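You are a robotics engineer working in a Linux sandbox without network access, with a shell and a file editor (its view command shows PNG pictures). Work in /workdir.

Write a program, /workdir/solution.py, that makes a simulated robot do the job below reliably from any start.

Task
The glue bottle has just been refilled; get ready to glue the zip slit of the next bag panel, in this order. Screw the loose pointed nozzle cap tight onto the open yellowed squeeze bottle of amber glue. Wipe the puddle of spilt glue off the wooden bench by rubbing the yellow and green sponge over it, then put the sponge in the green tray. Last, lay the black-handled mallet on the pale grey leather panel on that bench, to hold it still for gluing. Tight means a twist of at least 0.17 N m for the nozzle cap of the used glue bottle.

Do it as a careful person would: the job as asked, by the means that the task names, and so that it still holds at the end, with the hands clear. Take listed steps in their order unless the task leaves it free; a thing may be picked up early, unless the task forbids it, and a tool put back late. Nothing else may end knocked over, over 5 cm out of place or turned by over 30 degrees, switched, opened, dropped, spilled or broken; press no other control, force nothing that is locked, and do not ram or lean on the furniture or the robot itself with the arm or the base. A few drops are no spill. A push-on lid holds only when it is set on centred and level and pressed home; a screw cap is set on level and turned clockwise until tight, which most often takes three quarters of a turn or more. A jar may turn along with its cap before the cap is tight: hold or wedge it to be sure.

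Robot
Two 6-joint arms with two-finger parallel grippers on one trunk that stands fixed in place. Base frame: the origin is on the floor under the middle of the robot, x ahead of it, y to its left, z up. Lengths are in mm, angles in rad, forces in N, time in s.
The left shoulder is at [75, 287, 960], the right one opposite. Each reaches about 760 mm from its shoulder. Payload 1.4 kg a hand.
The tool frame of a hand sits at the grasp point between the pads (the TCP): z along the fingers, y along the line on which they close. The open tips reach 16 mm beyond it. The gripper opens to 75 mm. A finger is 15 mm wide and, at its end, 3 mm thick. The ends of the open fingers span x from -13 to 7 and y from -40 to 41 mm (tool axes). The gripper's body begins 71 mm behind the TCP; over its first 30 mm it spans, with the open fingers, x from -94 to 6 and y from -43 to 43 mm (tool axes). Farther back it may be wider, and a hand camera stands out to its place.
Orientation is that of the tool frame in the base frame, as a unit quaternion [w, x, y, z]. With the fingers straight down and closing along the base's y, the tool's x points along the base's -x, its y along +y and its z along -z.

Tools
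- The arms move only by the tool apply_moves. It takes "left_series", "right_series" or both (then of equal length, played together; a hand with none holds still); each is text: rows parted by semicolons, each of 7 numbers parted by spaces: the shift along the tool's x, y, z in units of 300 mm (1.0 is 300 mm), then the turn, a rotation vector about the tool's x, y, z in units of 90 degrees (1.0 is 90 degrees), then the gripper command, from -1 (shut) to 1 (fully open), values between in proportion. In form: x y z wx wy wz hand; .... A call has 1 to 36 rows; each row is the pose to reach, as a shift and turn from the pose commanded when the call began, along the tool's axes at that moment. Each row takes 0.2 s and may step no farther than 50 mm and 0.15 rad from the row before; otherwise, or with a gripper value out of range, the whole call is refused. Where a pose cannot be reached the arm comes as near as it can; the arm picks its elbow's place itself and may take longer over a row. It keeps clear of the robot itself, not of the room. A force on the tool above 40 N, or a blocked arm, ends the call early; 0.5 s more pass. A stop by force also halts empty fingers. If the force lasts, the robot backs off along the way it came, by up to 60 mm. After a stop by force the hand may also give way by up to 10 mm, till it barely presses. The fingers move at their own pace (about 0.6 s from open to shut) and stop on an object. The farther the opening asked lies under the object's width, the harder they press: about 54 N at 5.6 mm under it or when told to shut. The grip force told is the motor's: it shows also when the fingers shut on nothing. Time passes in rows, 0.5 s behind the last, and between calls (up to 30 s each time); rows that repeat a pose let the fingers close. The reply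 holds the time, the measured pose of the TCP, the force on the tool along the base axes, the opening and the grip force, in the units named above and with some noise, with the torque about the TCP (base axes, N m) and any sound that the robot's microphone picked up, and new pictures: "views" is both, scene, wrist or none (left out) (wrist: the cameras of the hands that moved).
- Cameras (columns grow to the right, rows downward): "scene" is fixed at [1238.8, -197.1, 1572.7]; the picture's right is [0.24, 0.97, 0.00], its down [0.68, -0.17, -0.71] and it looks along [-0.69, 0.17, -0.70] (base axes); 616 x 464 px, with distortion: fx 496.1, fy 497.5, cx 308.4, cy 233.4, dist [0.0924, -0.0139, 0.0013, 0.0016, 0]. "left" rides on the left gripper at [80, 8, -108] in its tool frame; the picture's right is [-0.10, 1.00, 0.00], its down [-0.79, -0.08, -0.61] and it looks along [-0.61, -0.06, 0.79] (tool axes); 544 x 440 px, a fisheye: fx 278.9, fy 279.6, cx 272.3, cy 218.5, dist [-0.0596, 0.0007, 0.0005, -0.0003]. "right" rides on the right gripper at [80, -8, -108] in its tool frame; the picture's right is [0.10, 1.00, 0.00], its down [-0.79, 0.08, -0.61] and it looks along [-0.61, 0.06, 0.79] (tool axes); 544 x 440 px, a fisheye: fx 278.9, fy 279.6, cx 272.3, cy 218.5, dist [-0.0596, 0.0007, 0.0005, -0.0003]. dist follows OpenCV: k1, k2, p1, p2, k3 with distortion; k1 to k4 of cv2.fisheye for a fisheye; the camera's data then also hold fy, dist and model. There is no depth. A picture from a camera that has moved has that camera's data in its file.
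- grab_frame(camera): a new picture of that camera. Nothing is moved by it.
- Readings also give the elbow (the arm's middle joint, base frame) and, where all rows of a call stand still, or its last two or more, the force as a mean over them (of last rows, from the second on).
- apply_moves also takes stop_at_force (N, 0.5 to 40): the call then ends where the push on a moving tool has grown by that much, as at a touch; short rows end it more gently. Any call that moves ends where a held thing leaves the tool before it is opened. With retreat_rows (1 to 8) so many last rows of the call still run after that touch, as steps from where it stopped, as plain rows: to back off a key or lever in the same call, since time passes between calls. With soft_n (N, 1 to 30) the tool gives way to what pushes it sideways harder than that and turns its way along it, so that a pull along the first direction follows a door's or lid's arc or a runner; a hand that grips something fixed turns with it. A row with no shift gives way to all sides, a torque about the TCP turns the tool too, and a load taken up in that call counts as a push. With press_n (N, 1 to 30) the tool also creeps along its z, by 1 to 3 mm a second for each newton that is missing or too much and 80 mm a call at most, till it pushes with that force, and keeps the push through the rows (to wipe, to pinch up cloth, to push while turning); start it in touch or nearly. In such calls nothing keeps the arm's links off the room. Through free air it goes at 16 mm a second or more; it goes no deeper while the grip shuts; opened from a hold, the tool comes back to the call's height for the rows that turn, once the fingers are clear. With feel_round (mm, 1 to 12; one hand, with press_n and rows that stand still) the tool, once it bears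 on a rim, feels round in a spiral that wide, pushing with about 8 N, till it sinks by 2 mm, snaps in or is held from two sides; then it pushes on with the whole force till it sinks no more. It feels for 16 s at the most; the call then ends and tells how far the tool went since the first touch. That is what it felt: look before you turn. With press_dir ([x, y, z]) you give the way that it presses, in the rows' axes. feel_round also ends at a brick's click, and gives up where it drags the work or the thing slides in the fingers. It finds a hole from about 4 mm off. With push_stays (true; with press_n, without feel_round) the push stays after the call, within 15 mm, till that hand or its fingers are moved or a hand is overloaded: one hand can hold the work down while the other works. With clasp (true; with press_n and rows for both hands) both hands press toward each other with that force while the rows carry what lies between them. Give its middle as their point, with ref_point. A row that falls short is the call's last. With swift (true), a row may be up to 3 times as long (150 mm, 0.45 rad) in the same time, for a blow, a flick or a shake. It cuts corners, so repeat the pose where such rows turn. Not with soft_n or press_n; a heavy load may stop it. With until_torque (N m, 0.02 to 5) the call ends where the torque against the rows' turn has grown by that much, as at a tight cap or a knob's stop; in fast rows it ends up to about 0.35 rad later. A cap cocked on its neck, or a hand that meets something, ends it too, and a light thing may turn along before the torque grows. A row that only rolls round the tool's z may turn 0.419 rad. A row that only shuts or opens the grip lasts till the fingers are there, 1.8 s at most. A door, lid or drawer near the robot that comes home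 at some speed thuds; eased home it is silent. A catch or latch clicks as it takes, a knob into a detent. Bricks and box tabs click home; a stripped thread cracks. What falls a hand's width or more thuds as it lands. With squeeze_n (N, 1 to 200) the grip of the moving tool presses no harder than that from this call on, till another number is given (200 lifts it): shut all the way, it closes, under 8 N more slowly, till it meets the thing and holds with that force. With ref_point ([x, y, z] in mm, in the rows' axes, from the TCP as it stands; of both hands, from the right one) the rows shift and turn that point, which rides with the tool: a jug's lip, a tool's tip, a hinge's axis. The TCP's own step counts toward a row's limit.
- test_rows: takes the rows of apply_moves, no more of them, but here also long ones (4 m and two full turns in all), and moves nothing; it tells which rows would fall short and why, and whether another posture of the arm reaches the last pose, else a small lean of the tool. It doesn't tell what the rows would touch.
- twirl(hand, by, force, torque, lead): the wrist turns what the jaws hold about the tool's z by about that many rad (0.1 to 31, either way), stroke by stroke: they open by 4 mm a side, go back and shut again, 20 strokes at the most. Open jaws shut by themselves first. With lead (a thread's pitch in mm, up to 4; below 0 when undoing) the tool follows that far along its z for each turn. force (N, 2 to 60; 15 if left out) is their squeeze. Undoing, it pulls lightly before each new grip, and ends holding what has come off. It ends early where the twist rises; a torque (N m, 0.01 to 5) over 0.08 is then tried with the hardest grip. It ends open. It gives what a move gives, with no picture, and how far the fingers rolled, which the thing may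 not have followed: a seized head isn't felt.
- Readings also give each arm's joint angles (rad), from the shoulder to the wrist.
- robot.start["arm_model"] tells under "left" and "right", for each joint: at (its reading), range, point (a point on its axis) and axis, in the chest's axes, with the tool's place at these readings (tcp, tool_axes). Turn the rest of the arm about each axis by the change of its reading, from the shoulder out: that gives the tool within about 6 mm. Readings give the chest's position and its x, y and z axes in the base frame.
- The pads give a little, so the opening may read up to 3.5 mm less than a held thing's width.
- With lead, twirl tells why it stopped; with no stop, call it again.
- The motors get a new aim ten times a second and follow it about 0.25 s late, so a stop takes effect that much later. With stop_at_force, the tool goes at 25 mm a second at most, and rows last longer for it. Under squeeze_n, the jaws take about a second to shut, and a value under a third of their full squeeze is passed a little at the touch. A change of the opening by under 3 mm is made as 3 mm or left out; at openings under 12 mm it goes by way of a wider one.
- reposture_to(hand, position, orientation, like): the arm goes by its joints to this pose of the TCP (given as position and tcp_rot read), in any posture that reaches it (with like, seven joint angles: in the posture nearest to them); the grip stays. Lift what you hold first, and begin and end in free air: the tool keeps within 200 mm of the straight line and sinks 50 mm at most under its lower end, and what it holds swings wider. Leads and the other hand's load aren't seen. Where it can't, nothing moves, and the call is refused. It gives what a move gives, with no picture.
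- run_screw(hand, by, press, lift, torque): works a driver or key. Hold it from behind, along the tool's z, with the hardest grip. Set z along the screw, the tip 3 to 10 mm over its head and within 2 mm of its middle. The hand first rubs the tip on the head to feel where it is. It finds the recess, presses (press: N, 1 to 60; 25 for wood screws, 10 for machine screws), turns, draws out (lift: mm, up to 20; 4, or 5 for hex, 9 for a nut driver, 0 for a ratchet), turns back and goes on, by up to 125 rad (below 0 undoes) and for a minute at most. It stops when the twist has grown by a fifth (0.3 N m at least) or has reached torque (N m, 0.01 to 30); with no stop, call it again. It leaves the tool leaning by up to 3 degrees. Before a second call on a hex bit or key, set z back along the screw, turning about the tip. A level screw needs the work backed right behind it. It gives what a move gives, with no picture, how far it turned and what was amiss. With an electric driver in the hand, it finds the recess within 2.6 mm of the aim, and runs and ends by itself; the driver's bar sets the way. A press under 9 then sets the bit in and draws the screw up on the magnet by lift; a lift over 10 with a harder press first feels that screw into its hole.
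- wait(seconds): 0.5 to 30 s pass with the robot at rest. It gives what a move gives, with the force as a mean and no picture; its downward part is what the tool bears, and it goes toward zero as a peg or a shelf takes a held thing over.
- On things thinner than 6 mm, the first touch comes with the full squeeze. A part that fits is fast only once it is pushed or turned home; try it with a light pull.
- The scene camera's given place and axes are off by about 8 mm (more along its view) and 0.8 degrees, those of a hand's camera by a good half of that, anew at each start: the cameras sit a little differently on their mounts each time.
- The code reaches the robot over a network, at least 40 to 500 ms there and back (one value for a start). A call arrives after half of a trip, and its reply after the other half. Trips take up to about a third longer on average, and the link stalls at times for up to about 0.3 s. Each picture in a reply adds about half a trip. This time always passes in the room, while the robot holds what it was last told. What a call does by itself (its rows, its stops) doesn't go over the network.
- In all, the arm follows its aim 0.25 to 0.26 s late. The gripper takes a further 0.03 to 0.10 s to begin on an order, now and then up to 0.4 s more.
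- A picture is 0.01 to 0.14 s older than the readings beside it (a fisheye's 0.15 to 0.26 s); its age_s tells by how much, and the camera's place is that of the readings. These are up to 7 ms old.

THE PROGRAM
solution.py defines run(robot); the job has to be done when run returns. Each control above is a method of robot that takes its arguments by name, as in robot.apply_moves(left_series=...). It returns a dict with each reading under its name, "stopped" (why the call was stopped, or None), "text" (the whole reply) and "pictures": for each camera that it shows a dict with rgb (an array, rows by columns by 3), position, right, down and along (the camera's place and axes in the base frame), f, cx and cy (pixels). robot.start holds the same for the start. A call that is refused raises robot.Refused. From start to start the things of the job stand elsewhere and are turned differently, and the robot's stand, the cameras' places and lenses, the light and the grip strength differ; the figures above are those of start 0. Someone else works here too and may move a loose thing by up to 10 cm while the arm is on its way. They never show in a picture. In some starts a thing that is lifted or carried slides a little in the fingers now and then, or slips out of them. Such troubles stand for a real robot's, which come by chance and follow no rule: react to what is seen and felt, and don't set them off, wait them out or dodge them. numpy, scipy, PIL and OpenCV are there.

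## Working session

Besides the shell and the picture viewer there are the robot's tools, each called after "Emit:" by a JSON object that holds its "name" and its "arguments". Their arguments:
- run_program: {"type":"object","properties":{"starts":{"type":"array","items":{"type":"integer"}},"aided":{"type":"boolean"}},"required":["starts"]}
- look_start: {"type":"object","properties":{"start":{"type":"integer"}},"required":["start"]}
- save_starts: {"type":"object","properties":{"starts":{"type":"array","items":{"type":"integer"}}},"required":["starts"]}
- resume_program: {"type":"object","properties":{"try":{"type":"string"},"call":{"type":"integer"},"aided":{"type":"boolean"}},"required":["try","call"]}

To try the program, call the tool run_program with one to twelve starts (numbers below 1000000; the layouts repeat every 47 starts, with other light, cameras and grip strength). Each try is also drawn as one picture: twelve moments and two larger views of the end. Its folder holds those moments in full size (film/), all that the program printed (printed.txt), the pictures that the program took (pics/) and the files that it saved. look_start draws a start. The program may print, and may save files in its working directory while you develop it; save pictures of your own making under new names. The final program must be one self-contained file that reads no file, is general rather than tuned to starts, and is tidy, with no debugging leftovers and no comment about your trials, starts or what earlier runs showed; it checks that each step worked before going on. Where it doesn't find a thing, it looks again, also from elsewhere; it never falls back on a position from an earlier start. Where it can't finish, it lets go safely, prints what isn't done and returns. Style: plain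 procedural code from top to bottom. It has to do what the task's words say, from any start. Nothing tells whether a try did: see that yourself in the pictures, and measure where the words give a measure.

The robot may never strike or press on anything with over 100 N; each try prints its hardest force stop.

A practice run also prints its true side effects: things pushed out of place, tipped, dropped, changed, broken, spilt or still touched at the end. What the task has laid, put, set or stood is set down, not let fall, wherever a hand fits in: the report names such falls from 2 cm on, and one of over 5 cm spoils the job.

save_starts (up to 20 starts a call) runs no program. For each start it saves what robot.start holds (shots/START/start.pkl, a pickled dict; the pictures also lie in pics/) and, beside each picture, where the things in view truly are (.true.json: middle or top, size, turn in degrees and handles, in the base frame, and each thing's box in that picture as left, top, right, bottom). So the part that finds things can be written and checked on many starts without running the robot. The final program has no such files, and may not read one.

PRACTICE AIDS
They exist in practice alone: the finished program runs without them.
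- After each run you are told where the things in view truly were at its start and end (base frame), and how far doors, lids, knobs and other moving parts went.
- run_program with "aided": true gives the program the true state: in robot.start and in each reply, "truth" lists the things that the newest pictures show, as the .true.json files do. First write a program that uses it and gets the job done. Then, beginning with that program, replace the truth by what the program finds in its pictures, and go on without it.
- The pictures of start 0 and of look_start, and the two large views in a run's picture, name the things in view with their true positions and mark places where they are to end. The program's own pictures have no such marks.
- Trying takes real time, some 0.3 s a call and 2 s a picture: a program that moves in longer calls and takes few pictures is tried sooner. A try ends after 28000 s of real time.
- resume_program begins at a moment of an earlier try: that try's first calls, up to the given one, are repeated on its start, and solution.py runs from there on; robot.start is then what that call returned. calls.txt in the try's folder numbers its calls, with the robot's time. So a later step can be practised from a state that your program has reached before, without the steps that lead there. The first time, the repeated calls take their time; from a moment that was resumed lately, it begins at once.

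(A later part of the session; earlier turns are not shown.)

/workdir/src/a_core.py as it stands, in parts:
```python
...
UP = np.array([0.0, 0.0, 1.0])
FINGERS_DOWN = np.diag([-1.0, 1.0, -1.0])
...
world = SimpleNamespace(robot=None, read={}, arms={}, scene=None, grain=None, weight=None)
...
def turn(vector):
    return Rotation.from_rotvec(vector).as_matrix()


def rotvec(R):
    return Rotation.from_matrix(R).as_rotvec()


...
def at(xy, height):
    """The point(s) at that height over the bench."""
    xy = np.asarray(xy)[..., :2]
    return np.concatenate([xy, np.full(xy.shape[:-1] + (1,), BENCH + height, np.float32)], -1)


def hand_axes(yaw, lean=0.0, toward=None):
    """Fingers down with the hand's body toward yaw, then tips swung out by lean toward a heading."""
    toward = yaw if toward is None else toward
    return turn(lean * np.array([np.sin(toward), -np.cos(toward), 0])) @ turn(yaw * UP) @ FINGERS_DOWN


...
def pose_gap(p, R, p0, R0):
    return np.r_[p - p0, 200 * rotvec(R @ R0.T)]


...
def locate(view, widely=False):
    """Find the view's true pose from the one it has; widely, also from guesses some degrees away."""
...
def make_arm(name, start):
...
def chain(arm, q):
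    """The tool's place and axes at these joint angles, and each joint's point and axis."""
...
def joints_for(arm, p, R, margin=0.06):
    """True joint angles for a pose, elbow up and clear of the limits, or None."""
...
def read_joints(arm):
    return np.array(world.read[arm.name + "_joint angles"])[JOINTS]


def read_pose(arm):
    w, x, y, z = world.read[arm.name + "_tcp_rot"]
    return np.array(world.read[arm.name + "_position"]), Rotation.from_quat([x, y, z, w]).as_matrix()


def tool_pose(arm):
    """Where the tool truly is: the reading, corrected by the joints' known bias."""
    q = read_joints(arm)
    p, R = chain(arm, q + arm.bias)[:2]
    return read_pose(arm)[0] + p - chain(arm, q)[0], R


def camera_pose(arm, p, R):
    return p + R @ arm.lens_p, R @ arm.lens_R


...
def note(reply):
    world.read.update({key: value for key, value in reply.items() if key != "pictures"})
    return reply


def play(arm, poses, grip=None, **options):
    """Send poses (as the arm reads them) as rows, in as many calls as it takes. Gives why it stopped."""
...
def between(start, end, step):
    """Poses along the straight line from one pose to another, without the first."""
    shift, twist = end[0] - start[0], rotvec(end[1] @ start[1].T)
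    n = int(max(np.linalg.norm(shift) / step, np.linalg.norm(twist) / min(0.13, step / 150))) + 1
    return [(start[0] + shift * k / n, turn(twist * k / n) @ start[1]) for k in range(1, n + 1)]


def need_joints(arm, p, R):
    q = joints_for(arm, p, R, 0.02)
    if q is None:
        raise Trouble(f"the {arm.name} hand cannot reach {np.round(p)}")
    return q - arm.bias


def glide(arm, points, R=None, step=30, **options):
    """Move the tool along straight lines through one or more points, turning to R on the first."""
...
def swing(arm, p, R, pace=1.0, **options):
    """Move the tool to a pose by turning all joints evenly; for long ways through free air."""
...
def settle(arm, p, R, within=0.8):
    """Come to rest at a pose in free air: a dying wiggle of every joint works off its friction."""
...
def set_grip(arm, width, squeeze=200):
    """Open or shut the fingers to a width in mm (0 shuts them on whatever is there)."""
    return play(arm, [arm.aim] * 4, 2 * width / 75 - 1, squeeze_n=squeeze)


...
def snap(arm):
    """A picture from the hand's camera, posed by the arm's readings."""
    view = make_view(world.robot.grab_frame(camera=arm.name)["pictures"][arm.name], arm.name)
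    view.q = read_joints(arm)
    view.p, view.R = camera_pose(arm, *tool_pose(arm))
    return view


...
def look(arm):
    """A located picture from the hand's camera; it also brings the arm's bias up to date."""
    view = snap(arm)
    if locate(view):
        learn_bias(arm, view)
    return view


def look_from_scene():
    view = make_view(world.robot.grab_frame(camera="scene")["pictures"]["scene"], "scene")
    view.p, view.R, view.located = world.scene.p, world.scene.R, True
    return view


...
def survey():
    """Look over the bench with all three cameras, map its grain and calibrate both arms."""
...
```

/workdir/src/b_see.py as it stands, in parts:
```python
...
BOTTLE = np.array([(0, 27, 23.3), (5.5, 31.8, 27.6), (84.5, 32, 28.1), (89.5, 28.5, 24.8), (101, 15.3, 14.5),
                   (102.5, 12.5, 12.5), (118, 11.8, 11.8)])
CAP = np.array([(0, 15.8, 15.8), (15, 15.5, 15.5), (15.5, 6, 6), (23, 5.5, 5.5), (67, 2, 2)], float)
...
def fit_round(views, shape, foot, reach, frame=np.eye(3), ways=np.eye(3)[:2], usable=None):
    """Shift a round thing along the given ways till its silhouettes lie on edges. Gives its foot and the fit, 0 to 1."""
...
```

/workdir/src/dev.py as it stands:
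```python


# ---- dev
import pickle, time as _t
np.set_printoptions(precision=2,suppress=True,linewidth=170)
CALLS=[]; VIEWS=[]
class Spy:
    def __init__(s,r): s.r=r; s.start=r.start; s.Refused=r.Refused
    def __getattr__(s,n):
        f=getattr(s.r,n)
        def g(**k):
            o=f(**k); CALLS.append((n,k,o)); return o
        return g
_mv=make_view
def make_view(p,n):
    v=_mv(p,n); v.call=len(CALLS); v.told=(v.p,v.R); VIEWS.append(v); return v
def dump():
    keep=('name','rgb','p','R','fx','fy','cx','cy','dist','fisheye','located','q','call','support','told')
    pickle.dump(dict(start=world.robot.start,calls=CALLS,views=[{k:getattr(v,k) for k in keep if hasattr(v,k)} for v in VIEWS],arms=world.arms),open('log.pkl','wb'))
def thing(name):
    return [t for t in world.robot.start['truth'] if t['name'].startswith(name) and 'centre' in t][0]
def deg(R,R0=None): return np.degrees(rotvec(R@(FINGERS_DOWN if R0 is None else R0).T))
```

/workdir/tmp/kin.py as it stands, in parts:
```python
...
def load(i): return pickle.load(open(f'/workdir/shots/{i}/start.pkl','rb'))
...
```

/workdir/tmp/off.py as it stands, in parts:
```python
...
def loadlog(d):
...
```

```bash
cd /workdir; cat > tmp/t13.py <<'E'
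exec(open('/workdir/tmp/off.py').read())
L=loadlog('008_start3')
note(L['start']); arm=make_arm('right',L['start'])
aim=arm.aim
rows=[]
for i,(n,k,o) in enumerate(L['calls']):
    if n!='apply_moves' or 'right_series' not in k: continue
    if 'press_n' in k: break
    r=np.array([float(x) for x in k['right_series'].split(';')[-1].split()])
    aim=(aim[0]+aim[1]@r[:3]*300, aim[1]@turn(r[3:6]*np.pi/2))
    note(o); q=read_joints(arm); p,R,P,A=chain(arm,q); pr,Rr=read_pose(arm)
    J=np.vstack([np.cross(A,p-P).T/1000,A.T])
    e=np.r_[(aim[0]-pr)/1000,rotvec(aim[1]@Rr.T)]
    dq=np.linalg.solve(J,e); tau=J.T@np.r_[o['right_wrist_force'],o['right_torque']]
    print(i+1,dq*1000,tau,pr-p)
    rows.append((dq,tau))
print(L['calls'][50][2]['text'])
E
python3 tmp/t13.py
```

```text
7 [ 0.2   7.95 -8.45 -1.93  5.52 -2.86] [-0.08  0.95  1.88  1.37 -0.01 -0.  ] [ 0.03  0.09 -0.21]
9 [ 0.52  3.29  7.19 -7.8   7.82  3.25] [-0.32  0.38  0.84  0.65  0.09 -0.1 ] [ 0.48 -0.24 -0.23]
11 [ -2.28 -11.12   5.76   1.79  -4.88  -2.9 ] [-0.06 -0.88 -2.6  -2.04  0.05 -0.04] [ 0.33 -0.08  0.33]
13 [ 0.02 16.06 -1.14 -0.12  4.24 -7.72] [-0.19 -0.7  -0.42  0.16  0.06  0.04] [-0.21 -0.77 -0.28]
15 [ -0.96 -11.77   5.33  -2.9    5.02   8.67] [ 0.08 -0.43 -1.21 -0.87 -0.11  0.1 ] [ 0.34 -0.36  0.02]
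17 [-0.92  5.14 -1.65  1.2  -2.26 -5.41] [-0.2   1.03  2.63  2.04  0.09 -0.09] [ 0.3  -0.08  0.2 ]
18 [ 0.06 11.41  5.21 -5.95 -0.35 -2.48] [ 0.28 -0.47 -0.15  0.16 -0.14  0.03] [-0.04 -0.45 -0.24]
20 [ 3.41 14.16  3.81 -4.9   4.33  0.62] [ 0.12 -0.6  -0.29  0.13 -0.07 -0.03] [ 0.14 -0.03 -0.38]
21 [ 0.31 -0.35 -2.99 -3.58  2.58 -0.06] [ 0.05  0.26  0.72  0.55 -0.05  0.  ] [ 0.31 -0.25  0.23]
22 [-0.05 -1.45 -1.88 -4.55  3.07 -0.86] [-0.18  0.55  0.82  0.42  0.07 -0.03] [ 0.31  0.03 -0.34]
24 [-0.81 -1.56 -1.61 -2.74  1.06 -1.65] [ 0.35  0.09  0.46  0.41 -0.2   0.01] [ 0.64  0.3  -0.37]
25 [ 0.23 -1.67 -7.47  1.08 -0.57  1.95] [ 0.34  0.56  0.78  0.4  -0.11  0.03] [ 0.26 -0.07 -0.26]
26 [-0.92 -3.15  4.38 -3.47 -2.19 -0.96] [-0.17  0.01  0.02  0.02  0.07 -0.01] [ 0.49 -0.71 -0.28]
27 [ 0.6  -3.29 -2.03 -1.    2.2   3.2 ] [ 0.24  0.52  0.79  0.45 -0.14  0.04] [0.42 0.08 0.01]
28 [-1.91 -3.2  -0.43  3.04 -5.34 -5.05] [ 0.2   0.2   0.4   0.24 -0.11  0.01] [-0.12 -0.61 -0.07]
29 [-2.42 12.61  1.52 -0.76 -3.14 -7.31] [ 0.05 -0.86 -0.63 -0.09 -0.07  0.1 ] [-0.35  0.34 -0.38]
30 [-1.62  9.57  1.26  0.6   0.91 -2.22] [ 0.28 -0.14  0.28  0.35 -0.13  0.02] [ 0.5  -0.21  0.24]
32 [ -3.09 -11.98 -14.89  11.34   1.05  -3.69] [ 0.3   0.41 -0.19 -0.53 -0.18  0.09] [ 0.14  0.13 -0.06]
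33 [  1.53 -12.8    7.3   -4.79   2.42  -7.6 ] [-0.07 -0.55 -2.34 -1.83  0.14 -0.3 ] [0.16 0.11 0.15]
35 [ 0.25 -0.45 -1.45  2.34  0.52 -0.92] [ 0.15  0.26  0.05 -0.15 -0.09 -0.05] [ 0.07  0.5  -0.09]
36 [-1.39  0.58 -0.96 -2.83  1.27  1.04] [ 0.07  0.51  1.    0.57 -0.12  0.09] [-0.08  0.36 -0.21]
37 [ 0.92 -2.33  0.02 -0.12  1.31 -0.27] [ 0.14  0.06  0.08  0.07 -0.07  0.02] [ 0.07 -0.05 -0.38]
38 [-0.8  -4.2   2.97  0.19 -0.51 -1.19] [ 0.11  0.44  0.4   0.09 -0.09  0.01] [ 0.15  0.39 -0.08]
40 [ 0.57 -3.03 -2.18 -2.65  2.95  1.83] [ 0.07  0.39  0.71  0.39 -0.06  0.08] [ 0.12  0.43 -0.3 ]
41 [-2.3  -3.89  1.22  0.55  0.05 -0.58] [ 0.26  0.17  0.37  0.16 -0.16  0.06] [ 0.24 -0.09 -0.05]
42 [-1.64 -1.07 -4.17  1.96 -0.97  3.33] [ 0.11 -0.19 -0.43 -0.27 -0.03 -0.08] [ 0.29 -0.27 -0.43]
43 [-1.66 -0.43 -1.07  1.47 -2.61 -0.65] [-0.01 -0.08 -0.23 -0.17  0.06 -0.06] [ 0.34 -0.32  0.11]
44 [ 0.88  1.76  4.12 -1.96  0.11  2.4 ] [ 0.51 -0.57 -0.78 -0.3  -0.13 -0.02] [ 0.2  -0.48 -0.06]
45 [ 0.91  4.13  4.63 -2.94  0.72  2.44] [ 0.47 -0.33 -0.57 -0.27 -0.11  0.01] [ 0.45 -0.31  0.08]
46 [ 1.54  6.21  4.75 -3.24  1.34  3.06] [ 0.18 -0.17 -0.31 -0.16 -0.04  0.01] [ 0.29 -0.49 -0.16]
47 [ 0.95 10.37  2.67 -3.42  1.95  2.47] [ 0.39 -0.41 -0.32  0.01 -0.08  0.06] [ 0.07 -0.21 -0.03]
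48 [ 0.99  9.86  6.12 -4.45  2.57  2.5 ] [ 0.06 -0.18  0.79  0.89  0.02  0.08] [-0.15 -0.17 -0.05]
49 [ 2.11 10.44  7.33 -6.24  2.56  3.62] [ 0.16 -0.42  0.03  0.38 -0.01  0.07] [ 0.39 -0.44  0.34]
50 [ 0.92 11.52  2.46 -2.45  2.57  2.44] [ 0.2  -0.47 -0.05  0.3   0.02  0.06] [-0.13 -0.12 -0.2 ]
51 [  1.61  13.7   10.36 -12.53   2.57   3.12] [-0.   -1.37 -1.36 -0.29  0.08 -0.08] [ 0.11 -0.25 -0.02]
time_s: 107.5
left_position: [380.8, 380.2, 994.5]
left_tcp_rot: [0.086, -0.002, 0.996, 0.001]
left_wrist_force: [0.9, -0.5, 0.1]
left_torque: [0.01, -0.06, 0.05]
left_opening: 75.0
left_gripper_force: 0.0
left_joint angles: [-0.236, 0.236, 0.0, 1.489, 1.25, 1.532, -0.229]
left_elbow: [139.1, 319.0, 1216.9]
right_position: [403.4, -236.7, 890.4]
right_tcp_rot: [-0.002, -0.558, 0.83, 0.002]
right_wrist_force: [1.8, 0.3, 3.9]
right_torque: [0.08, 0.06, 0.01]
right_opening: 30.5
right_gripper_force: 16.4
right_joint angles: [0.281, 0.443, 0.0, 1.641, 1.063, 1.569, -0.904]
right_elbow: [188.0, -263.1, 1198.8]
right joints allow a turn about the tool's z of: [3.142, -1.047]
chest position: [-0.1, 0.2, 960.1]
chest axes: [[1.0, 0.0, 0.0], [0.0, 1.0, 0.0], [0.0, 0.0, 1.0]]
```

```bash
cd /workdir; cat > src/exp.py <<'E'
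def st(arm,tag=''):
    p,R=tool_pose(arm); r=world.read; n=arm.name
    print(len(CALLS),tag,p-[0,0,760],np.degrees(np.arcsin(R[:2,2])),'yaw %.0f'%np.degrees(np.arctan2(-R[1,0],-R[0,0])),'open',r[n+'_opening'],r[n+'_gripper_force'],'F',r[n+'_wrist_force'],'T',r[n+'_torque'],r['stopped'])
def jq(arm):
    q=read_joints(arm); p,R,P,A=chain(arm,q); pr,Rr=read_pose(arm); o=world.read
    J=np.vstack([np.cross(A,p-P).T/1000,A.T]); aim=arm.aim
    dq=np.linalg.solve(J,np.r_[(aim[0]-pr)/1000,rotvec(aim[1]@Rr.T)]); tau=J.T@np.r_[o[arm.name+'_wrist_force'],o[arm.name+'_torque']]
    print('    dq',dq*1000,'tau',tau,'bias',arm.bias*1000)
def run(robot):
    world.robot=Spy(robot)
    try:
        V=survey()
        arm=world.arms['right']
        R=hand_axes(0.0); set_grip(arm,0,20)
        for xy in ([400,-480],[520,-460]):
            swing(arm,at(xy,70),R); settle(arm,at(xy,30),R); look(arm); st(arm,'free'); jq(arm)
            for h in (10,0,-10,-20,-30,-10,10):
                glide(arm,at(xy,h),R,step=5); world.robot.wait(seconds=0.5); st(arm,'h%d'%h); jq(arm)
                v=snap(arm); locate(v); print('    cam',pose_gap(v.p,v.R,*camera_pose(arm,*tool_pose(arm))))
            glide(arm,at(xy,0),R,step=5)
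            for d in ([10,0],[-10,0],[0,10],[0,-10]):
                glide(arm,at(np.add(xy,d),-15),R,step=5); st(arm,str(d)); jq(arm)
            glide(arm,at(xy,70),R)
    finally: dump()
E
cat src/a_core.py src/b_see.py src/dev.py src/exp.py > solution.py
```

```text
(no output)
```

Emit:
{"name": "run_program", "arguments": {"starts": [3], "aided": true}}

```text
start 3: the program crashed; ended at 69 s after 43 calls; force stops 0; side effects: sponge was laid on the spill, not wiped over it; picture: runs/009_start3/film.png
truly, at the start (base frame, mm): used glue bottle middle [403.0, -237.0, 819.0], turned 91.0 degrees; sponge middle [451.0, 107.0, 776.0]; tray for finished tags top [515.0, 328.0, 763.0], turned 165.0 degrees; two-faced mallet middle [691.0, -289.0, 772.0], turned 128.0 degrees; top panel of the left pile middle [650.0, -36.0, 763.0], its own corners [[611.0, 78.0, 764.0], [549.0, -103.0, 762.0], [674.0, -146.0, 763.0], [736.0, 36.0, 762.0]], 100% lying open; nozzle cap of the used glue bottle middle [440.0, -360.0, 793.0], turned -90.0 degrees; tray for finished tags middle [515.0, 328.0, 772.0], turned 165.0 degrees
truly, at the end (base frame, mm): used glue bottle middle [403.0, -237.0, 819.0], turned 91.0 degrees; sponge middle [451.0, 107.0, 776.0]; tray for finished tags top [515.0, 328.0, 763.0], turned 165.0 degrees; two-faced mallet middle [691.0, -289.0, 772.0], turned 128.0 degrees; top panel of the left pile middle [650.0, -36.0, 763.0], its own corners [[611.0, 78.0, 764.0], [549.0, -103.0, 762.0], [674.0, -146.0, 763.0], [736.0, 36.0, 762.0]], 100% lying open; nozzle cap of the used glue bottle middle [440.0, -360.0, 793.0], turned -90.0 degrees; tray for finished tags middle [515.0, 328.0, 772.0], turned 165.0 degrees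; glue brush middle [485.0, -776.0, 765.0], turned -87.0 degrees; lid of the glue pot middle [510.0, -850.0, 818.0], turned -90.0 degrees; glue pot middle [510.0, -850.0, 791.0], turned -90.0 degrees; blunt bone folder middle [770.0, -629.0, 763.0], turned -78.0 degrees; pencil middle [730.0, 360.0, 764.0], turned -80.0 degrees; crepe rubber block middle [690.0, -770.0, 769.0], turned -70.0 degrees
-6.76 -1.68  2.21  0.05  0.15] bias [  8.99  -1.43 -10.08  -6.89  -4.93 -29.42]
    cam [ 0.28  0.92  2.39 -0.33 -0.15  0.59]
33 h-10 [ 401.96 -480.53   16.13] [ 0.37 -0.44] yaw -0 open 0.6 1.2 F [-0.4, 0.9, 12.5] T [-0.03, 0.0, -0.01] None
    dq [ -1.94  53.19  22.52 -66.62  -3.68  -5.53] tau [ 0.22 -4.38 -1.89  0.7   0.16  0.05] bias [  8.99  -1.43 -10.08  -6.89  -4.93 -29.42]
    cam [0.43 0.59 1.55 0.22 0.13 0.66]
36 h10 [ 402.15 -480.42   17.33] [ 0.31 -0.42] yaw -0 open 0.3 0.5 F [1.8, -1.1, 3.0] T [0.01, 0.08, 0.0] None
    dq [ -2.35  15.1    6.93 -12.95  -3.69  -5.95] tau [-0.04 -1.39 -1.22 -0.3   0.12 -0.05] bias [  8.99  -1.43 -10.08  -6.89  -4.93 -29.42]
    cam [ 0.13  0.66  0.29  0.15 -0.04  0.57]
39 [10, 0] [ 403.3  -478.96   16.02] [-1.21  0.1 ] yaw -0 open 0.3 0.9 F [-5.1, 3.3, 12.9] T [0.01, -0.16, 0.05] None
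    dq [  1.6   67.01  11.52 -96.45  -6.97   1.73] tau [ 0.24 -3.67 -0.1   1.94  0.03  0.09] bias [  8.99  -1.43 -10.08  -6.89  -4.93 -29.42]
40 [-10, 0] [ 401.22 -480.75   16.02] [ 1.59 -1.2 ] yaw 0 open 0.6 0.7 F [3.7, 1.5, 15.1] T [0.02, 0.08, -0.07] None
    dq [-12.94  56.83  43.34 -67.16  -8.59 -12.28] tau [ 1.1  -5.85 -3.59 -0.01 -0.18  0.13] bias [  8.99  -1.43 -10.08  -6.89  -4.93 -29.42]
41 [0, 10] [ 403.   -477.86   15.89] [ 0.81 -1.7 ] yaw 0 open 0.3 0.1 F [-2.5, 0.8, 14.5] T [0.0, -0.04, 0.02] None
    dq [  4.85  64.98  24.71 -63.55 -22.13   9.65] tau [-0.16 -4.76 -1.59  1.16  0.35 -0.  ] bias [  8.99  -1.43 -10.08  -6.89  -4.93 -29.42]
42 [0, -10] [ 401.65 -482.06   15.97] [-0.04  0.57] yaw 0 open 0.6 1.3 F [-1.6, 5.1, 14.1] T [-0.09, -0.15, -0.02] None
    dq [-16.2   66.58  17.86 -86.47   6.49 -13.73] tau [ 1.4  -4.57 -1.22  1.35 -0.39  0.25] bias [  8.99  -1.43 -10.08  -6.89  -4.93 -29.42]
Traceback (most recent call last):
  File "solution.py", line 584, in run
    swing(arm,at(xy,70),R); settle(arm,at(xy,30),R); look(arm); st(arm,'free'); jq(arm)
    ~~~~~^^^^^^^^^^^^^^^^^
  File "solution.py", line 322, in swing
    q0, q1 = read_joints(arm), need_joints(arm, p, R)
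                               ~~~~~~~~~~~^^^^^^^^^^^
  File "solution.py", line 307, in need_joints
    raise Trouble(f"the {arm.name} hand cannot reach {np.round(p)}")
<run_path>.Trouble: the right hand cannot reach [ 520. -460.  830.]
```

```bash
cd /workdir; head -30 runs/009_start3/printed.txt | cut -c1-200; cat runs/009_start3/calls.txt | sed -n 20,45p | cut -c1-200; python3 - <<'E'
import pickle
L=pickle.load(open('/workdir/runs/009_start3/log.pkl','rb'))
for i in (29,30,31,32): print(i+1,L['calls'][i][0],L['calls'][i][2].get('stopped'))
E
```

```text
16 free [ 400.05 -478.41   29.94] [0.32 0.27] yaw -0 open 0.3 0.0 F [0.6, -0.1, 1.0] T [0.02, 0.03, 0.01] None
    dq [ 0.  0.  0.  0. -0.  0.] tau [ 0.08 -0.42 -0.35 -0.06 -0.02 -0.01] bias [  8.99  -1.43 -10.08  -6.89  -4.93 -29.42]
18 h10 [ 401.85 -480.64   17.43] [ 0.64 -0.  ] yaw -0 open 0.3 0.1 F [1.1, 0.7, 3.6] T [0.01, 0.0, -0.01] None
    dq [  1.9   16.54   5.52 -12.61   5.24  -1.71] tau [ 0.42 -1.42 -0.87 -0.01 -0.13  0.04] bias [  8.99  -1.43 -10.08  -6.89  -4.93 -29.42]
    cam [ 0.32  0.75  0.17  0.23 -0.02  0.39]
21 h0 [ 402.05 -480.54   16.93] [ 0.64 -0.  ] yaw -0 open 0.3 0.1 F [0.8, -0.1, 7.8] T [0.09, 0.02, -0.02] None
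    dq [  1.48  35.07  14.77 -40.39   5.24  -2.13] tau [ 0.09 -2.9  -1.58  0.2   0.02  0.02] bias [  8.99  -1.43 -10.08  -6.89  -4.93 -29.42]
    cam [ 0.07  0.7   0.69  0.1  -0.03  0.44]
24 h-10 [ 402.06 -480.35   16.33] [ 0.54 -0.08] yaw -0 open 0.3 0.0 F [-2.1, 1.6, 12.1] T [0.03, -0.06, 0.04] None
    dq [  0.33  54.92  21.22 -65.87   3.43  -3.26] tau [ 0.2  -3.92 -1.17  1.1   0.07  0.03] bias [  8.99  -1.43 -10.08  -6.89  -4.93 -29.42]
    cam [-0.01  0.35  1.3   0.25 -0.22  0.55]
27 h-20 [ 401.96 -480.44   15.62] [ 0.46 -0.24] yaw -0 open 0.3 0.8 F [-2.6, 2.6, 16.5] T [0.02, -0.04, 0.03] None
    dq [ -0.4   72.93  30.14 -93.8    0.77  -3.99] tau [ 0.43 -5.32 -1.58  1.51  0.06  0.08] bias [  8.99  -1.43 -10.08  -6.89  -4.93 -29.42]
    cam [ 0.01  0.67  1.88 -0.   -0.33  0.61]
30 h-30 [ 401.96 -480.54   15.12] [ 0.36 -0.32] yaw -0 open 0.3 0.1 F [-4.4, 3.7, 21.5] T [0.08, -0.09, 0.0] None
    dq [  -1.23   90.8    39.92 -122.45   -1.87   -4.83] tau [ 0.44 -6.76 -1.68  2.21  0.05  0.15] bias [  8.99  -1.43 -10.08  -6.89  -4.93 -29.42]
    cam [ 0.28  0.92  2.39 -0.33 -0.15  0.59]
33 h-10 [ 401.96 -480.53   16.13] [ 0.37 -0.44] yaw -0 open 0.6 1.2 F [-0.4, 0.9, 12.5] T [-0.03, 0.0, -0.01] None
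    dq [ -1.94  53.19  22.52 -66.62  -3.68  -5.53] tau [ 0.22 -4.38 -1.89  0.7   0.16  0.05] bias [  8.99  -1.43 -10.08  -6.89  -4.93 -29.42]
    cam [0.43 0.59 1.55 0.22 0.13 0.66]
36 h10 [ 402.15 -480.42   17.33] [ 0.31 -0.42] yaw -0 open 0.3 0.5 F [1.8, -1.1, 3.0] T [0.01, 0.08, 0.0] None
    dq [ -2.35  15.1    6.93 -12.95  -3.69  -5.95] tau [-0.04 -1.39 -1.22 -0.3   0.12 -0.05] bias [  8.99  -1.43 -10.08  -6.89  -4.93 -29.42]
    cam [ 0.13  0.66  0.29  0.15 -0.04  0.57]
39 [10, 0] [ 403.3  -478.96   16.02] [-1.21  0.1 ] yaw -0 open 0.3 0.9 F [-5.1, 3.3, 12.9] T [0.01, -0.16, 0.05] None
    dq [  1.6   67.01  11.52 -96.45  -6.97   1.73] tau [ 0.24 -3.67 -0.1   1.94  0.03  0.09] bias [  8.99  -1.43 -10.08  -6.89  -4.93 -29.42]
40 [-10, 0] [ 401.22 -480.75   16.02] [ 1.59 -1.2 ] yaw 0 open 0.6 0.7 F [3.7, 1.5, 15.1] T [0.02, 0.08, -0.07] None
    dq [-12.94  56.83  43.34 -67.16  -8.59 -12.28] tau [ 1.1  -5.85 -3.59 -0.01 -0.18  0.13] bias [  8.99  -1.43 -10.08  -6.89  -4.93 -29.42]
41 [0, 10] [ 403.   -477.86   15.89] [ 0.81 -1.7 ] yaw 0 open 0.3 0.1 F [-2.5, 0.8, 14.5] T [0.0, -0.04, 0.02] None
    dq [  4.85  64.98  24.71 -63.55 -22.13   9.65] tau [-0.16 -4.76 -1.59  1.16  0.35 -0.  ] bias [  8.99  -1.43 -10.08  -6.89  -4.93 -29.42]
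42 [0, -10] [ 401.65 -482.06   15.97] [-0.04  0.57] yaw 0 open 0.6 1.3 F [-1.6, 5.1, 14.1] T [-0.09, -0.15, -0.02] None
20 39.2 s apply_moves
21 40.5 s wait
22 40.7 s grab_frame
23 42.6 s apply_moves
24 43.9 s wait
25 44.1 s grab_frame
26 46.0 s apply_moves
27 47.3 s wait
28 47.5 s grab_frame
29 49.4 s apply_moves
30 50.6 s wait
31 50.8 s grab_frame
32 53.1 s apply_moves
33 54.4 s wait
34 54.6 s grab_frame
35 56.8 s apply_moves
36 58.0 s wait
37 58.3 s grab_frame
38 60.2 s apply_moves
39 62.0 s apply_moves
40 63.9 s apply_moves
41 65.4 s apply_moves
42 67.2 s apply_moves
43 68.7 s apply_moves
30 wait None
31 grab_frame None
32 apply_moves None
33 wait None
```

```bash
cd /workdir; cat > tmp/t13.py <<'E'
exec(open('/workdir/tmp/off.py').read())
L=loadlog('009_start3')
note(L['start']); arm=make_arm('right',L['start'])
aim=arm.aim
D=[];T=[]
for i,(n,k,o) in enumerate(L['calls']):
    if n=='apply_moves' and 'right_series' in k:
        r=np.array([float(x) for x in k['right_series'].split(';')[-1].split()])
        aim=(aim[0]+aim[1]@r[:3]*300, aim[1]@turn(r[3:6]*np.pi/2))
    if n=='grab_frame' or i<14: continue
    note(o); q=read_joints(arm); p,R,P,A=chain(arm,q); pr,Rr=read_pose(arm)
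    tip=p+R@[0,0,16]
    J=np.vstack([np.cross(A,tip-P).T/1000,A.T])
    qa=joints_for(arm,*aim,0.0); qr=joints_for(arm,pr,Rr,0.0)
    dq=qa-qr
    tau=-J[:3].T@o['right_wrist_force']
    w=np.linalg.solve(J.T,-dq*[80,80,80,10,10,10]); w2=np.linalg.solve(J.T,-dq*[80,80,80,20,20,20])
    print(i+1,dq*1000,tau,o['right_wrist_force'],w,w2)
print(P,A,p)
E
python3 tmp/t13.py
```

```text
15 [-0.27 -0.86  2.23 -1.54  2.16 -2.71] [-0.07  0.47  0.4   0.11  0.01  0.  ] [0.6, -0.1, 1.0] [ 1.3  -0.5   0.1   0.16  0.33 -0.05] [ 1.37 -0.46  0.15  0.18  0.35 -0.07]
17 [  1.54  16.04   7.22 -14.     7.4   -4.48] [-0.43  1.43  0.89  0.02  0.14 -0.03] [1.1, 0.7, 3.6] [-0.33 -0.04  3.49  0.12 -0.15 -0.05] [ 0.08 -0.12  3.9   0.27  0.03 -0.1 ]
18 [  1.54  16.04   7.22 -14.     7.4   -4.48] [-0.3   1.05  0.45 -0.17  0.09 -0.04] [0.2, 0.8, 3.0] [-0.33 -0.04  3.49  0.12 -0.15 -0.05] [ 0.08 -0.12  3.9   0.27  0.03 -0.1 ]
20 [  1.07  35.64  14.64 -41.02   7.41  -4.95] [-0.11  2.96  1.64 -0.14 -0.09  0.  ] [0.8, -0.1, 7.8] [-0.95  0.37  7.96  0.12 -0.27 -0.04] [ 0.17 -0.04  9.14  0.48  0.3  -0.1 ]
21 [  1.17  35.94  14.08 -40.76   7.41  -4.85] [-0.39  3.05  1.91  0.07  0.04 -0.01] [1.8, 0.2, 7.6] [-1.29  0.51  7.96  0.08 -0.36 -0.03] [-0.18  0.1   9.13  0.44  0.2  -0.09]
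23 [ -0.13  57.32  17.79 -65.03   5.6   -6.15] [-0.15  3.83  1.08 -1.18 -0.12 -0.07] [-2.1, 1.6, 12.1] [-3.99  2.12 12.4  -0.23 -1.04  0.03] [-2.23  1.44 14.27  0.28 -0.12 -0.07]
24 [ -0.13  57.32  17.79 -65.03   5.6   -6.15] [-0.31  4.1   1.55 -0.89 -0.06 -0.06] [-0.9, 1.4, 12.2] [-3.99  2.12 12.4  -0.23 -1.04  0.03] [-2.23  1.44 14.27  0.28 -0.12 -0.07]
26 [ -0.91  77.83  22.24 -90.98   2.96  -6.95] [-0.4   5.24  1.49 -1.59 -0.08 -0.11] [-2.6, 2.6, 16.5] [-6.14  3.33 16.79 -0.44 -1.56  0.07] [-3.69  2.35 19.4   0.23 -0.25 -0.05]
27 [ -0.91  77.83  22.24 -90.98   2.96  -6.95] [-0.27  5.52  1.68 -1.58 -0.16 -0.09] [-2.6, 2.2, 17.2] [-6.14  3.33 16.79 -0.44 -1.56  0.07] [-3.69  2.35 19.4   0.23 -0.25 -0.05]
29 [  -1.8    99.22   25.91 -117.05    0.32   -7.85] [-0.44  6.62  1.54 -2.35 -0.14 -0.15] [-4.4, 3.7, 21.5] [-8.86  4.84 21.25 -0.73 -2.23  0.13] [-5.69  3.55 24.6   0.11 -0.53 -0.01]
30 [  -2.3    99.74   24.94 -115.78   -1.5    -8.36] [ 0.07  6.41  1.5  -2.27 -0.37 -0.09] [-4.8, 2.4, 20.8] [-9.4   5.22 21.23 -0.84 -2.37  0.14] [-6.26  3.96 24.55 -0.03 -0.68 -0.01]
32 [ -2.4   55.64  19.17 -65.89  -1.49  -8.45] [-0.23  4.35  1.87 -0.73 -0.12 -0.04] [-0.4, 0.9, 12.5] [-2.73  2.04 12.22 -0.22 -0.69  0.  ] [-0.91  1.41 14.11  0.22  0.28 -0.12]
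33 [ -2.4   55.64  19.17 -65.89  -1.49  -8.45] [-0.1   4.51  2.12 -0.57 -0.19 -0.01] [0.0, 0.3, 12.6] [-2.74  2.04 12.22 -0.22 -0.69  0.  ] [-0.91  1.41 14.11  0.22  0.28 -0.12]
35 [ -2.71  14.61   8.61 -14.3   -1.49  -8.76] [ 0.04  1.5   1.33  0.41 -0.1   0.05] [1.8, -1.1, 3.0] [ 1.04  0.31  3.37  0.01  0.22 -0.07] [ 1.51  0.32  3.78  0.07  0.45 -0.16]
36 [ -2.71  14.61   8.61 -14.3   -1.49  -8.76] [-0.58  1.96  1.84  0.64  0.18 -0.  ] [3.4, -0.1, 3.7] [ 1.04  0.31  3.37  0.01  0.22 -0.07] [ 1.51  0.32  3.78  0.07  0.45 -0.16]
38 [ -2.65  34.22  16.01 -41.31  -1.49  -8.7 ] [ 0.05  2.89  1.86  0.12 -0.17  0.04] [1.4, -0.9, 7.1] [ 0.36  0.62  7.82  0.04  0.08 -0.06] [ 1.54  0.3   9.01  0.3   0.7  -0.17]
39 [  1.15  69.83   6.98 -94.9   -4.75  -1.08] [-0.19  3.42 -0.15 -2.18 -0.1  -0.14] [-5.1, 3.3, 12.9] [-11.44   5.17  14.34  -1.02  -2.8    0.23] [-8.83  4.   17.02 -0.37 -1.4   0.15]
40 [-13.65  61.58  37.33 -66.02  -5.99 -15.57] [-1.17  5.98  3.72  0.14  0.24 -0.06] [3.7, 1.5, 15.1] [ 4.84  1.04 14.64  0.2   1.16 -0.13] [ 6.69  0.6  16.56  0.57  2.16 -0.32]
41 [  4.36  68.57  19.76 -62.48 -20.13   6.45] [ 0.18  4.69  1.51 -1.23 -0.37 -0.01] [-2.5, 0.8, 14.5] [-6.34  1.84 14.46 -0.41 -1.58  0.16] [-4.77  1.01 16.26 -0.12 -0.61  0.16]
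42 [-16.6   69.96  12.2  -84.54   8.59 -16.6 ] [-1.41  4.33  0.98 -1.59  0.47 -0.23] [-1.6, 5.1, 14.1] [-7.59  7.6  14.53 -1.33 -2.04  0.16] [-5.18  6.86 16.94 -0.69 -0.83 -0.03]
43 [  0.04 -11.6   -3.     2.53  10.78   2.08] [-0.16 -0.66 -0.24  0.19  0.11 -0.01] [0.5, 0.2, -2.0] [ 1.6  -0.82 -1.91  0.3   0.44 -0.01] [ 1.52 -0.83 -1.99  0.39  0.35  0.  ]
[[  59.84 -299.81  919.2 ]
 [  77.86 -308.42  960.1 ]
 [ 232.49 -382.52 1160.78]
 [ 441.81 -482.99 1062.16]
 [ 475.62 -499.18  987.06]
 [ 439.21 -481.56  952.9 ]] [[ 0.    0.    1.  ]
 [ 0.43  0.9   0.  ]
 [ 0.43  0.9  -0.  ]
 [ 0.43  0.9   0.  ]
 [-0.9   0.43  0.03]
 [-0.02  0.02 -1.  ]] [ 392.15 -478.11  822.98]
```

```bash
cd /workdir; cat > src/exp.py <<'E'
def st(arm,tag=''):
    p,R=tool_pose(arm); r=world.read; n=arm.name
    print(len(CALLS),tag,p-[0,0,760],np.degrees(np.arcsin(R[:2,2])),'yaw %.0f'%np.degrees(np.arctan2(-R[1,0],-R[0,0])),'open',r[n+'_opening'],r[n+'_gripper_force'],'F',r[n+'_wrist_force'],'T',r[n+'_torque'],r['stopped'])
STIFF=np.array([70,70,70,20,20,20.])
def loaded(arm,q,force):
    p,R,P,A=chain(arm,q+arm.bias)
    return q+np.cross(A,p-P)@force/1000/STIFF
def go(arm,qs,step=15,**o):
    poses=[arm.aim]
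    for q in qs: poses+=between(poses[-1],chain(arm,q)[:2],step)
    return play(arm,poses[1:]+poses[-1:]*2,**o)
def tru():
    t={x['name'][:4]:x for x in world.robot.grab_frame(camera='scene')['truth']}
    return [(t[k]['centre'],t[k]['yaw'],t[k]['tilt']) for k in ('used','nozz') if k in t]
def run(robot):
    world.robot=Spy(robot)
    try:
        V=survey()
        arm=world.arms['right']; left=world.arms['left']
        bt=thing('used'); F=turn(np.radians(bt['yaw'])*UP)
        vs=[]
        for yaw in (40,-40):
            swing(arm,at(bt['centre'],165),hand_axes(np.radians(yaw))); vs.append(look(arm))
        bot,s=fit_round(vs,BOTTLE,at(bt['centre'],0),16,F); bot,s=fit_round(vs,BOTTLE,bot,3,F); print('bottle',bot,s)
        cap=at(thing('nozzle')['centre'],0); R=hand_axes(np.radians(-20))
        swing(arm,at(cap,165),R); glide(arm,at(cap,90),R); v=look(arm)
        cap,s=fit_round([v],CAP,cap,16); print('cap',cap,s)
        set_grip(arm,48); glide(arm,at(cap,32),R); settle(arm,at(cap,32),R,0.7); st(arm,'settled')
        glide(arm,at(cap,13),R,step=5); st(arm,'down')
        set_grip(arm,0,40); st(arm,'shut')
        glide(arm,at(cap,170),R); st(arm,'lifted')
        bearing=np.arctan2(*(bot-arm.points[0])[1::-1])
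        R=hand_axes(bearing+np.radians(100))
        swing(arm,at(bot,170),R); v=look(arm); p,Rr=tool_pose(arm)
        c3,s=fit_round([v],CAP,p+Rr@[0,0,20],6,Rr@FINGERS_DOWN,np.eye(3)); held=(c3-p)@Rr; print('held',held,s)
        tgt=at(bot,118+8)-R@held
        settle(arm,tgt,R,0.7); look(arm); settle(arm,tgt,R,0.6); st(arm,'over'); print(tgt)
        for k in range(8):
            tgt=tgt-[0,0,3]; glide(arm,tgt,R,step=3); st(arm,'step')
            if world.read['right_wrist_force'][2]>6: break
        look(arm)
        p,_=tool_pose(arm); q=need_joints(arm,np.r_[tgt[:2],p[2]],R)
        for f in (5,10,18,25):
            go(arm,[loaded(arm,q,[0,0,-f])]); st(arm,'press %d'%f)
        print(tru())
        for stroke in range(3):
            q0=q.copy()
            for k in range(10):
                q[5]+=np.radians(20)*np.sign(chain(arm,q)[3][5]@[0,0,-1])
                go(arm,[loaded(arm,q,[0,0,-25])]); st(arm,'turn'); print('     dq6',round(1000*(q[5]-read_joints(arm)[5])),tru())
            go(arm,[q]); st(arm,'eased'); look(arm)
            set_grip(arm,45); p,_=tool_pose(arm); q=need_joints(arm,np.r_[bot[:2],p[2]],R); go(arm,[(q+read_joints(arm))/2,q]); st(arm,'back'); set_grip(arm,0,40); st(arm,'shut')
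            go(arm,[loaded(arm,q,[0,0,-25])]); st(arm,'press')
        go(arm,[q])
        set_grip(arm,60); glide(arm,at(bot,200)); look(arm); look_from_scene()
    finally: dump()
E
cat src/a_core.py src/b_see.py src/dev.py src/exp.py > solution.py
```

```text
(no output)
```

Emit:
{"name": "run_program", "arguments": {"starts": [3], "aided": true}}

```text
start 3: the program ran to its end; ended at 221 s after 132 calls; force stops 0; side effects: glue bottle was pushed out of place; sponge was laid on the spill, not wiped over it; picture: runs/010_start3/film.png
truly, at the start (base frame, mm): used glue bottle middle [403.0, -237.0, 819.0], turned 91.0 degrees; sponge middle [451.0, 107.0, 776.0]; tray for finished tags top [515.0, 328.0, 763.0], turned 165.0 degrees; two-faced mallet middle [691.0, -289.0, 772.0], turned 128.0 degrees; top panel of the left pile middle [650.0, -36.0, 763.0], its own corners [[611.0, 78.0, 764.0], [549.0, -103.0, 762.0], [674.0, -146.0, 763.0], [736.0, 36.0, 762.0]], 100% lying open; nozzle cap of the used glue bottle middle [440.0, -360.0, 793.0], turned -90.0 degrees; tray for finished tags middle [515.0, 328.0, 772.0], turned 165.0 degrees
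truly, at the end (base frame, mm): used glue bottle middle [386.0, -172.0, 788.0], turned 0.0 degrees; sponge middle [451.0, 107.0, 776.0]; tray for finished tags top [515.0, 328.0, 763.0], turned 165.0 degrees; two-faced mallet middle [691.0, -289.0, 772.0], turned 128.0 degrees; top panel of the left pile middle [650.0, -36.0, 763.0], its own corners [[611.0, 78.0, 764.0], [549.0, -103.0, 762.0], [674.0, -146.0, 763.0], [736.0, 36.0, 762.0]], 100% lying open; nozzle cap of the used glue bottle middle [386.0, -89.0, 787.0], turned 180.0 degrees; tray for finished tags middle [515.0, 328.0, 772.0], turned 165.0 degrees; pencil middle [730.0, 360.0, 764.0], turned -80.0 degrees
.7, 1.1] T [-0.04, -0.02, -0.02] None
101 turn [ 355.24 -238.59   73.71] [-10.55  -0.33] yaw 91 open 0.0 43.4 F [-0.9, -1.9, 0.3] T [0.0, 0.02, 0.06] None
     dq6 1 [([386.0, -172.0, 788.0], 0.0, 90), ([386.0, -89.0, 787.0], 180.0, 90)]
103 turn [ 345.29 -235.98   75.32] [-9.35 -0.08] yaw 71 open 0.0 43.1 F [1.1, 0.1, -0.7] T [0.02, 0.03, 0.06] None
     dq6 0 [([386.0, -172.0, 788.0], 0.0, 90), ([386.0, -89.0, 787.0], 180.0, 90)]
105 turn [ 336.47 -229.68   78.14] [-8.43 -0.5 ] yaw 51 open 0.0 42.4 F [-0.2, -0.3, -1.5] T [0.04, 0.0, 0.0] None
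     dq6 5 [([386.0, -172.0, 788.0], 0.0, 90), ([386.0, -89.0, 787.0], 180.0, 90)]
107 turn [ 331.13 -219.56   79.4 ] [-7.25 -1.21] yaw 31 open 0.0 43.1 F [1.1, 0.7, -1.5] T [0.04, 0.07, 0.02] None
     dq6 3 [([386.0, -172.0, 788.0], 0.0, 90), ([386.0, -89.0, 787.0], 180.0, 90)]
109 turn [ 328.03 -207.42   80.48] [-6.53 -2.13] yaw 11 open 0.0 42.8 F [3.0, -0.6, -1.6] T [0.03, 0.06, 0.02] None
     dq6 1 [([386.0, -172.0, 788.0], 0.0, 90), ([386.0, -89.0, 787.0], 180.0, 90)]
111 turn [ 328.53 -195.91   79.61] [-6.26 -3.31] yaw -9 open 0.0 43.1 F [1.5, 0.4, -1.3] T [0.05, 0.01, 0.05] None
     dq6 5 [([386.0, -172.0, 788.0], 0.0, 90), ([386.0, -89.0, 787.0], 180.0, 90)]
113 turn [ 330.76 -184.68   78.48] [-6.77 -4.32] yaw -29 open 0.0 43.3 F [2.8, 0.3, -1.2] T [0.0, 0.0, 0.04] None
     dq6 -1 [([386.0, -172.0, 788.0], 0.0, 90), ([386.0, -89.0, 787.0], 180.0, 90)]
115 turn [ 335.1  -176.31   76.1 ] [-7.81 -5.19] yaw -49 open 0.0 42.8 F [-0.9, -0.3, -0.2] T [0.07, 0.0, 0.02] None
     dq6 3 [([386.0, -172.0, 788.0], 0.0, 90), ([386.0, -89.0, 787.0], 180.0, 90)]
117 turn [ 342.89 -171.31   72.69] [-8.75 -5.79] yaw -69 open 0.0 42.8 F [1.6, 0.3, -0.1] T [0.04, -0.02, 0.05] None
     dq6 3 [([386.0, -172.0, 788.0], 0.0, 90), ([386.0, -89.0, 787.0], 180.0, 90)]
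119 turn [ 349.97 -170.89   68.61] [-10.7   -6.42] yaw -88 open 0.0 42.5 F [0.6, 1.1, 1.4] T [0.01, 0.0, 0.0] None
     dq6 1 [([386.0, -172.0, 788.0], 0.0, 90), ([386.0, -89.0, 787.0], 180.0, 90)]
121 eased [ 387.85 -151.12  120.13] [-0.66 -0.54] yaw -89 open 0.0 43.3 F [0.0, -0.2, -2.0] T [-0.07, 0.0, 0.01] None
125 back [ 407.55 -233.91  120.05] [-0.2  -0.13] yaw 110 open 44.5 0.0 F [2.8, 1.9, -0.6] T [-0.05, 0.02, -0.01] None
126 shut [ 407.93 -233.8   120.25] [-0.07  0.04] yaw 111 open 0.0 43.3 F [2.9, 0.9, 0.7] T [-0.02, -0.01, -0.01] None
127 press [ 365.55 -238.52   69.4 ] [-11.41  -0.59] yaw 110 open 0.0 43.6 F [-0.5, -0.1, 0.7] T [-0.04, -0.01, 0.0] None
```

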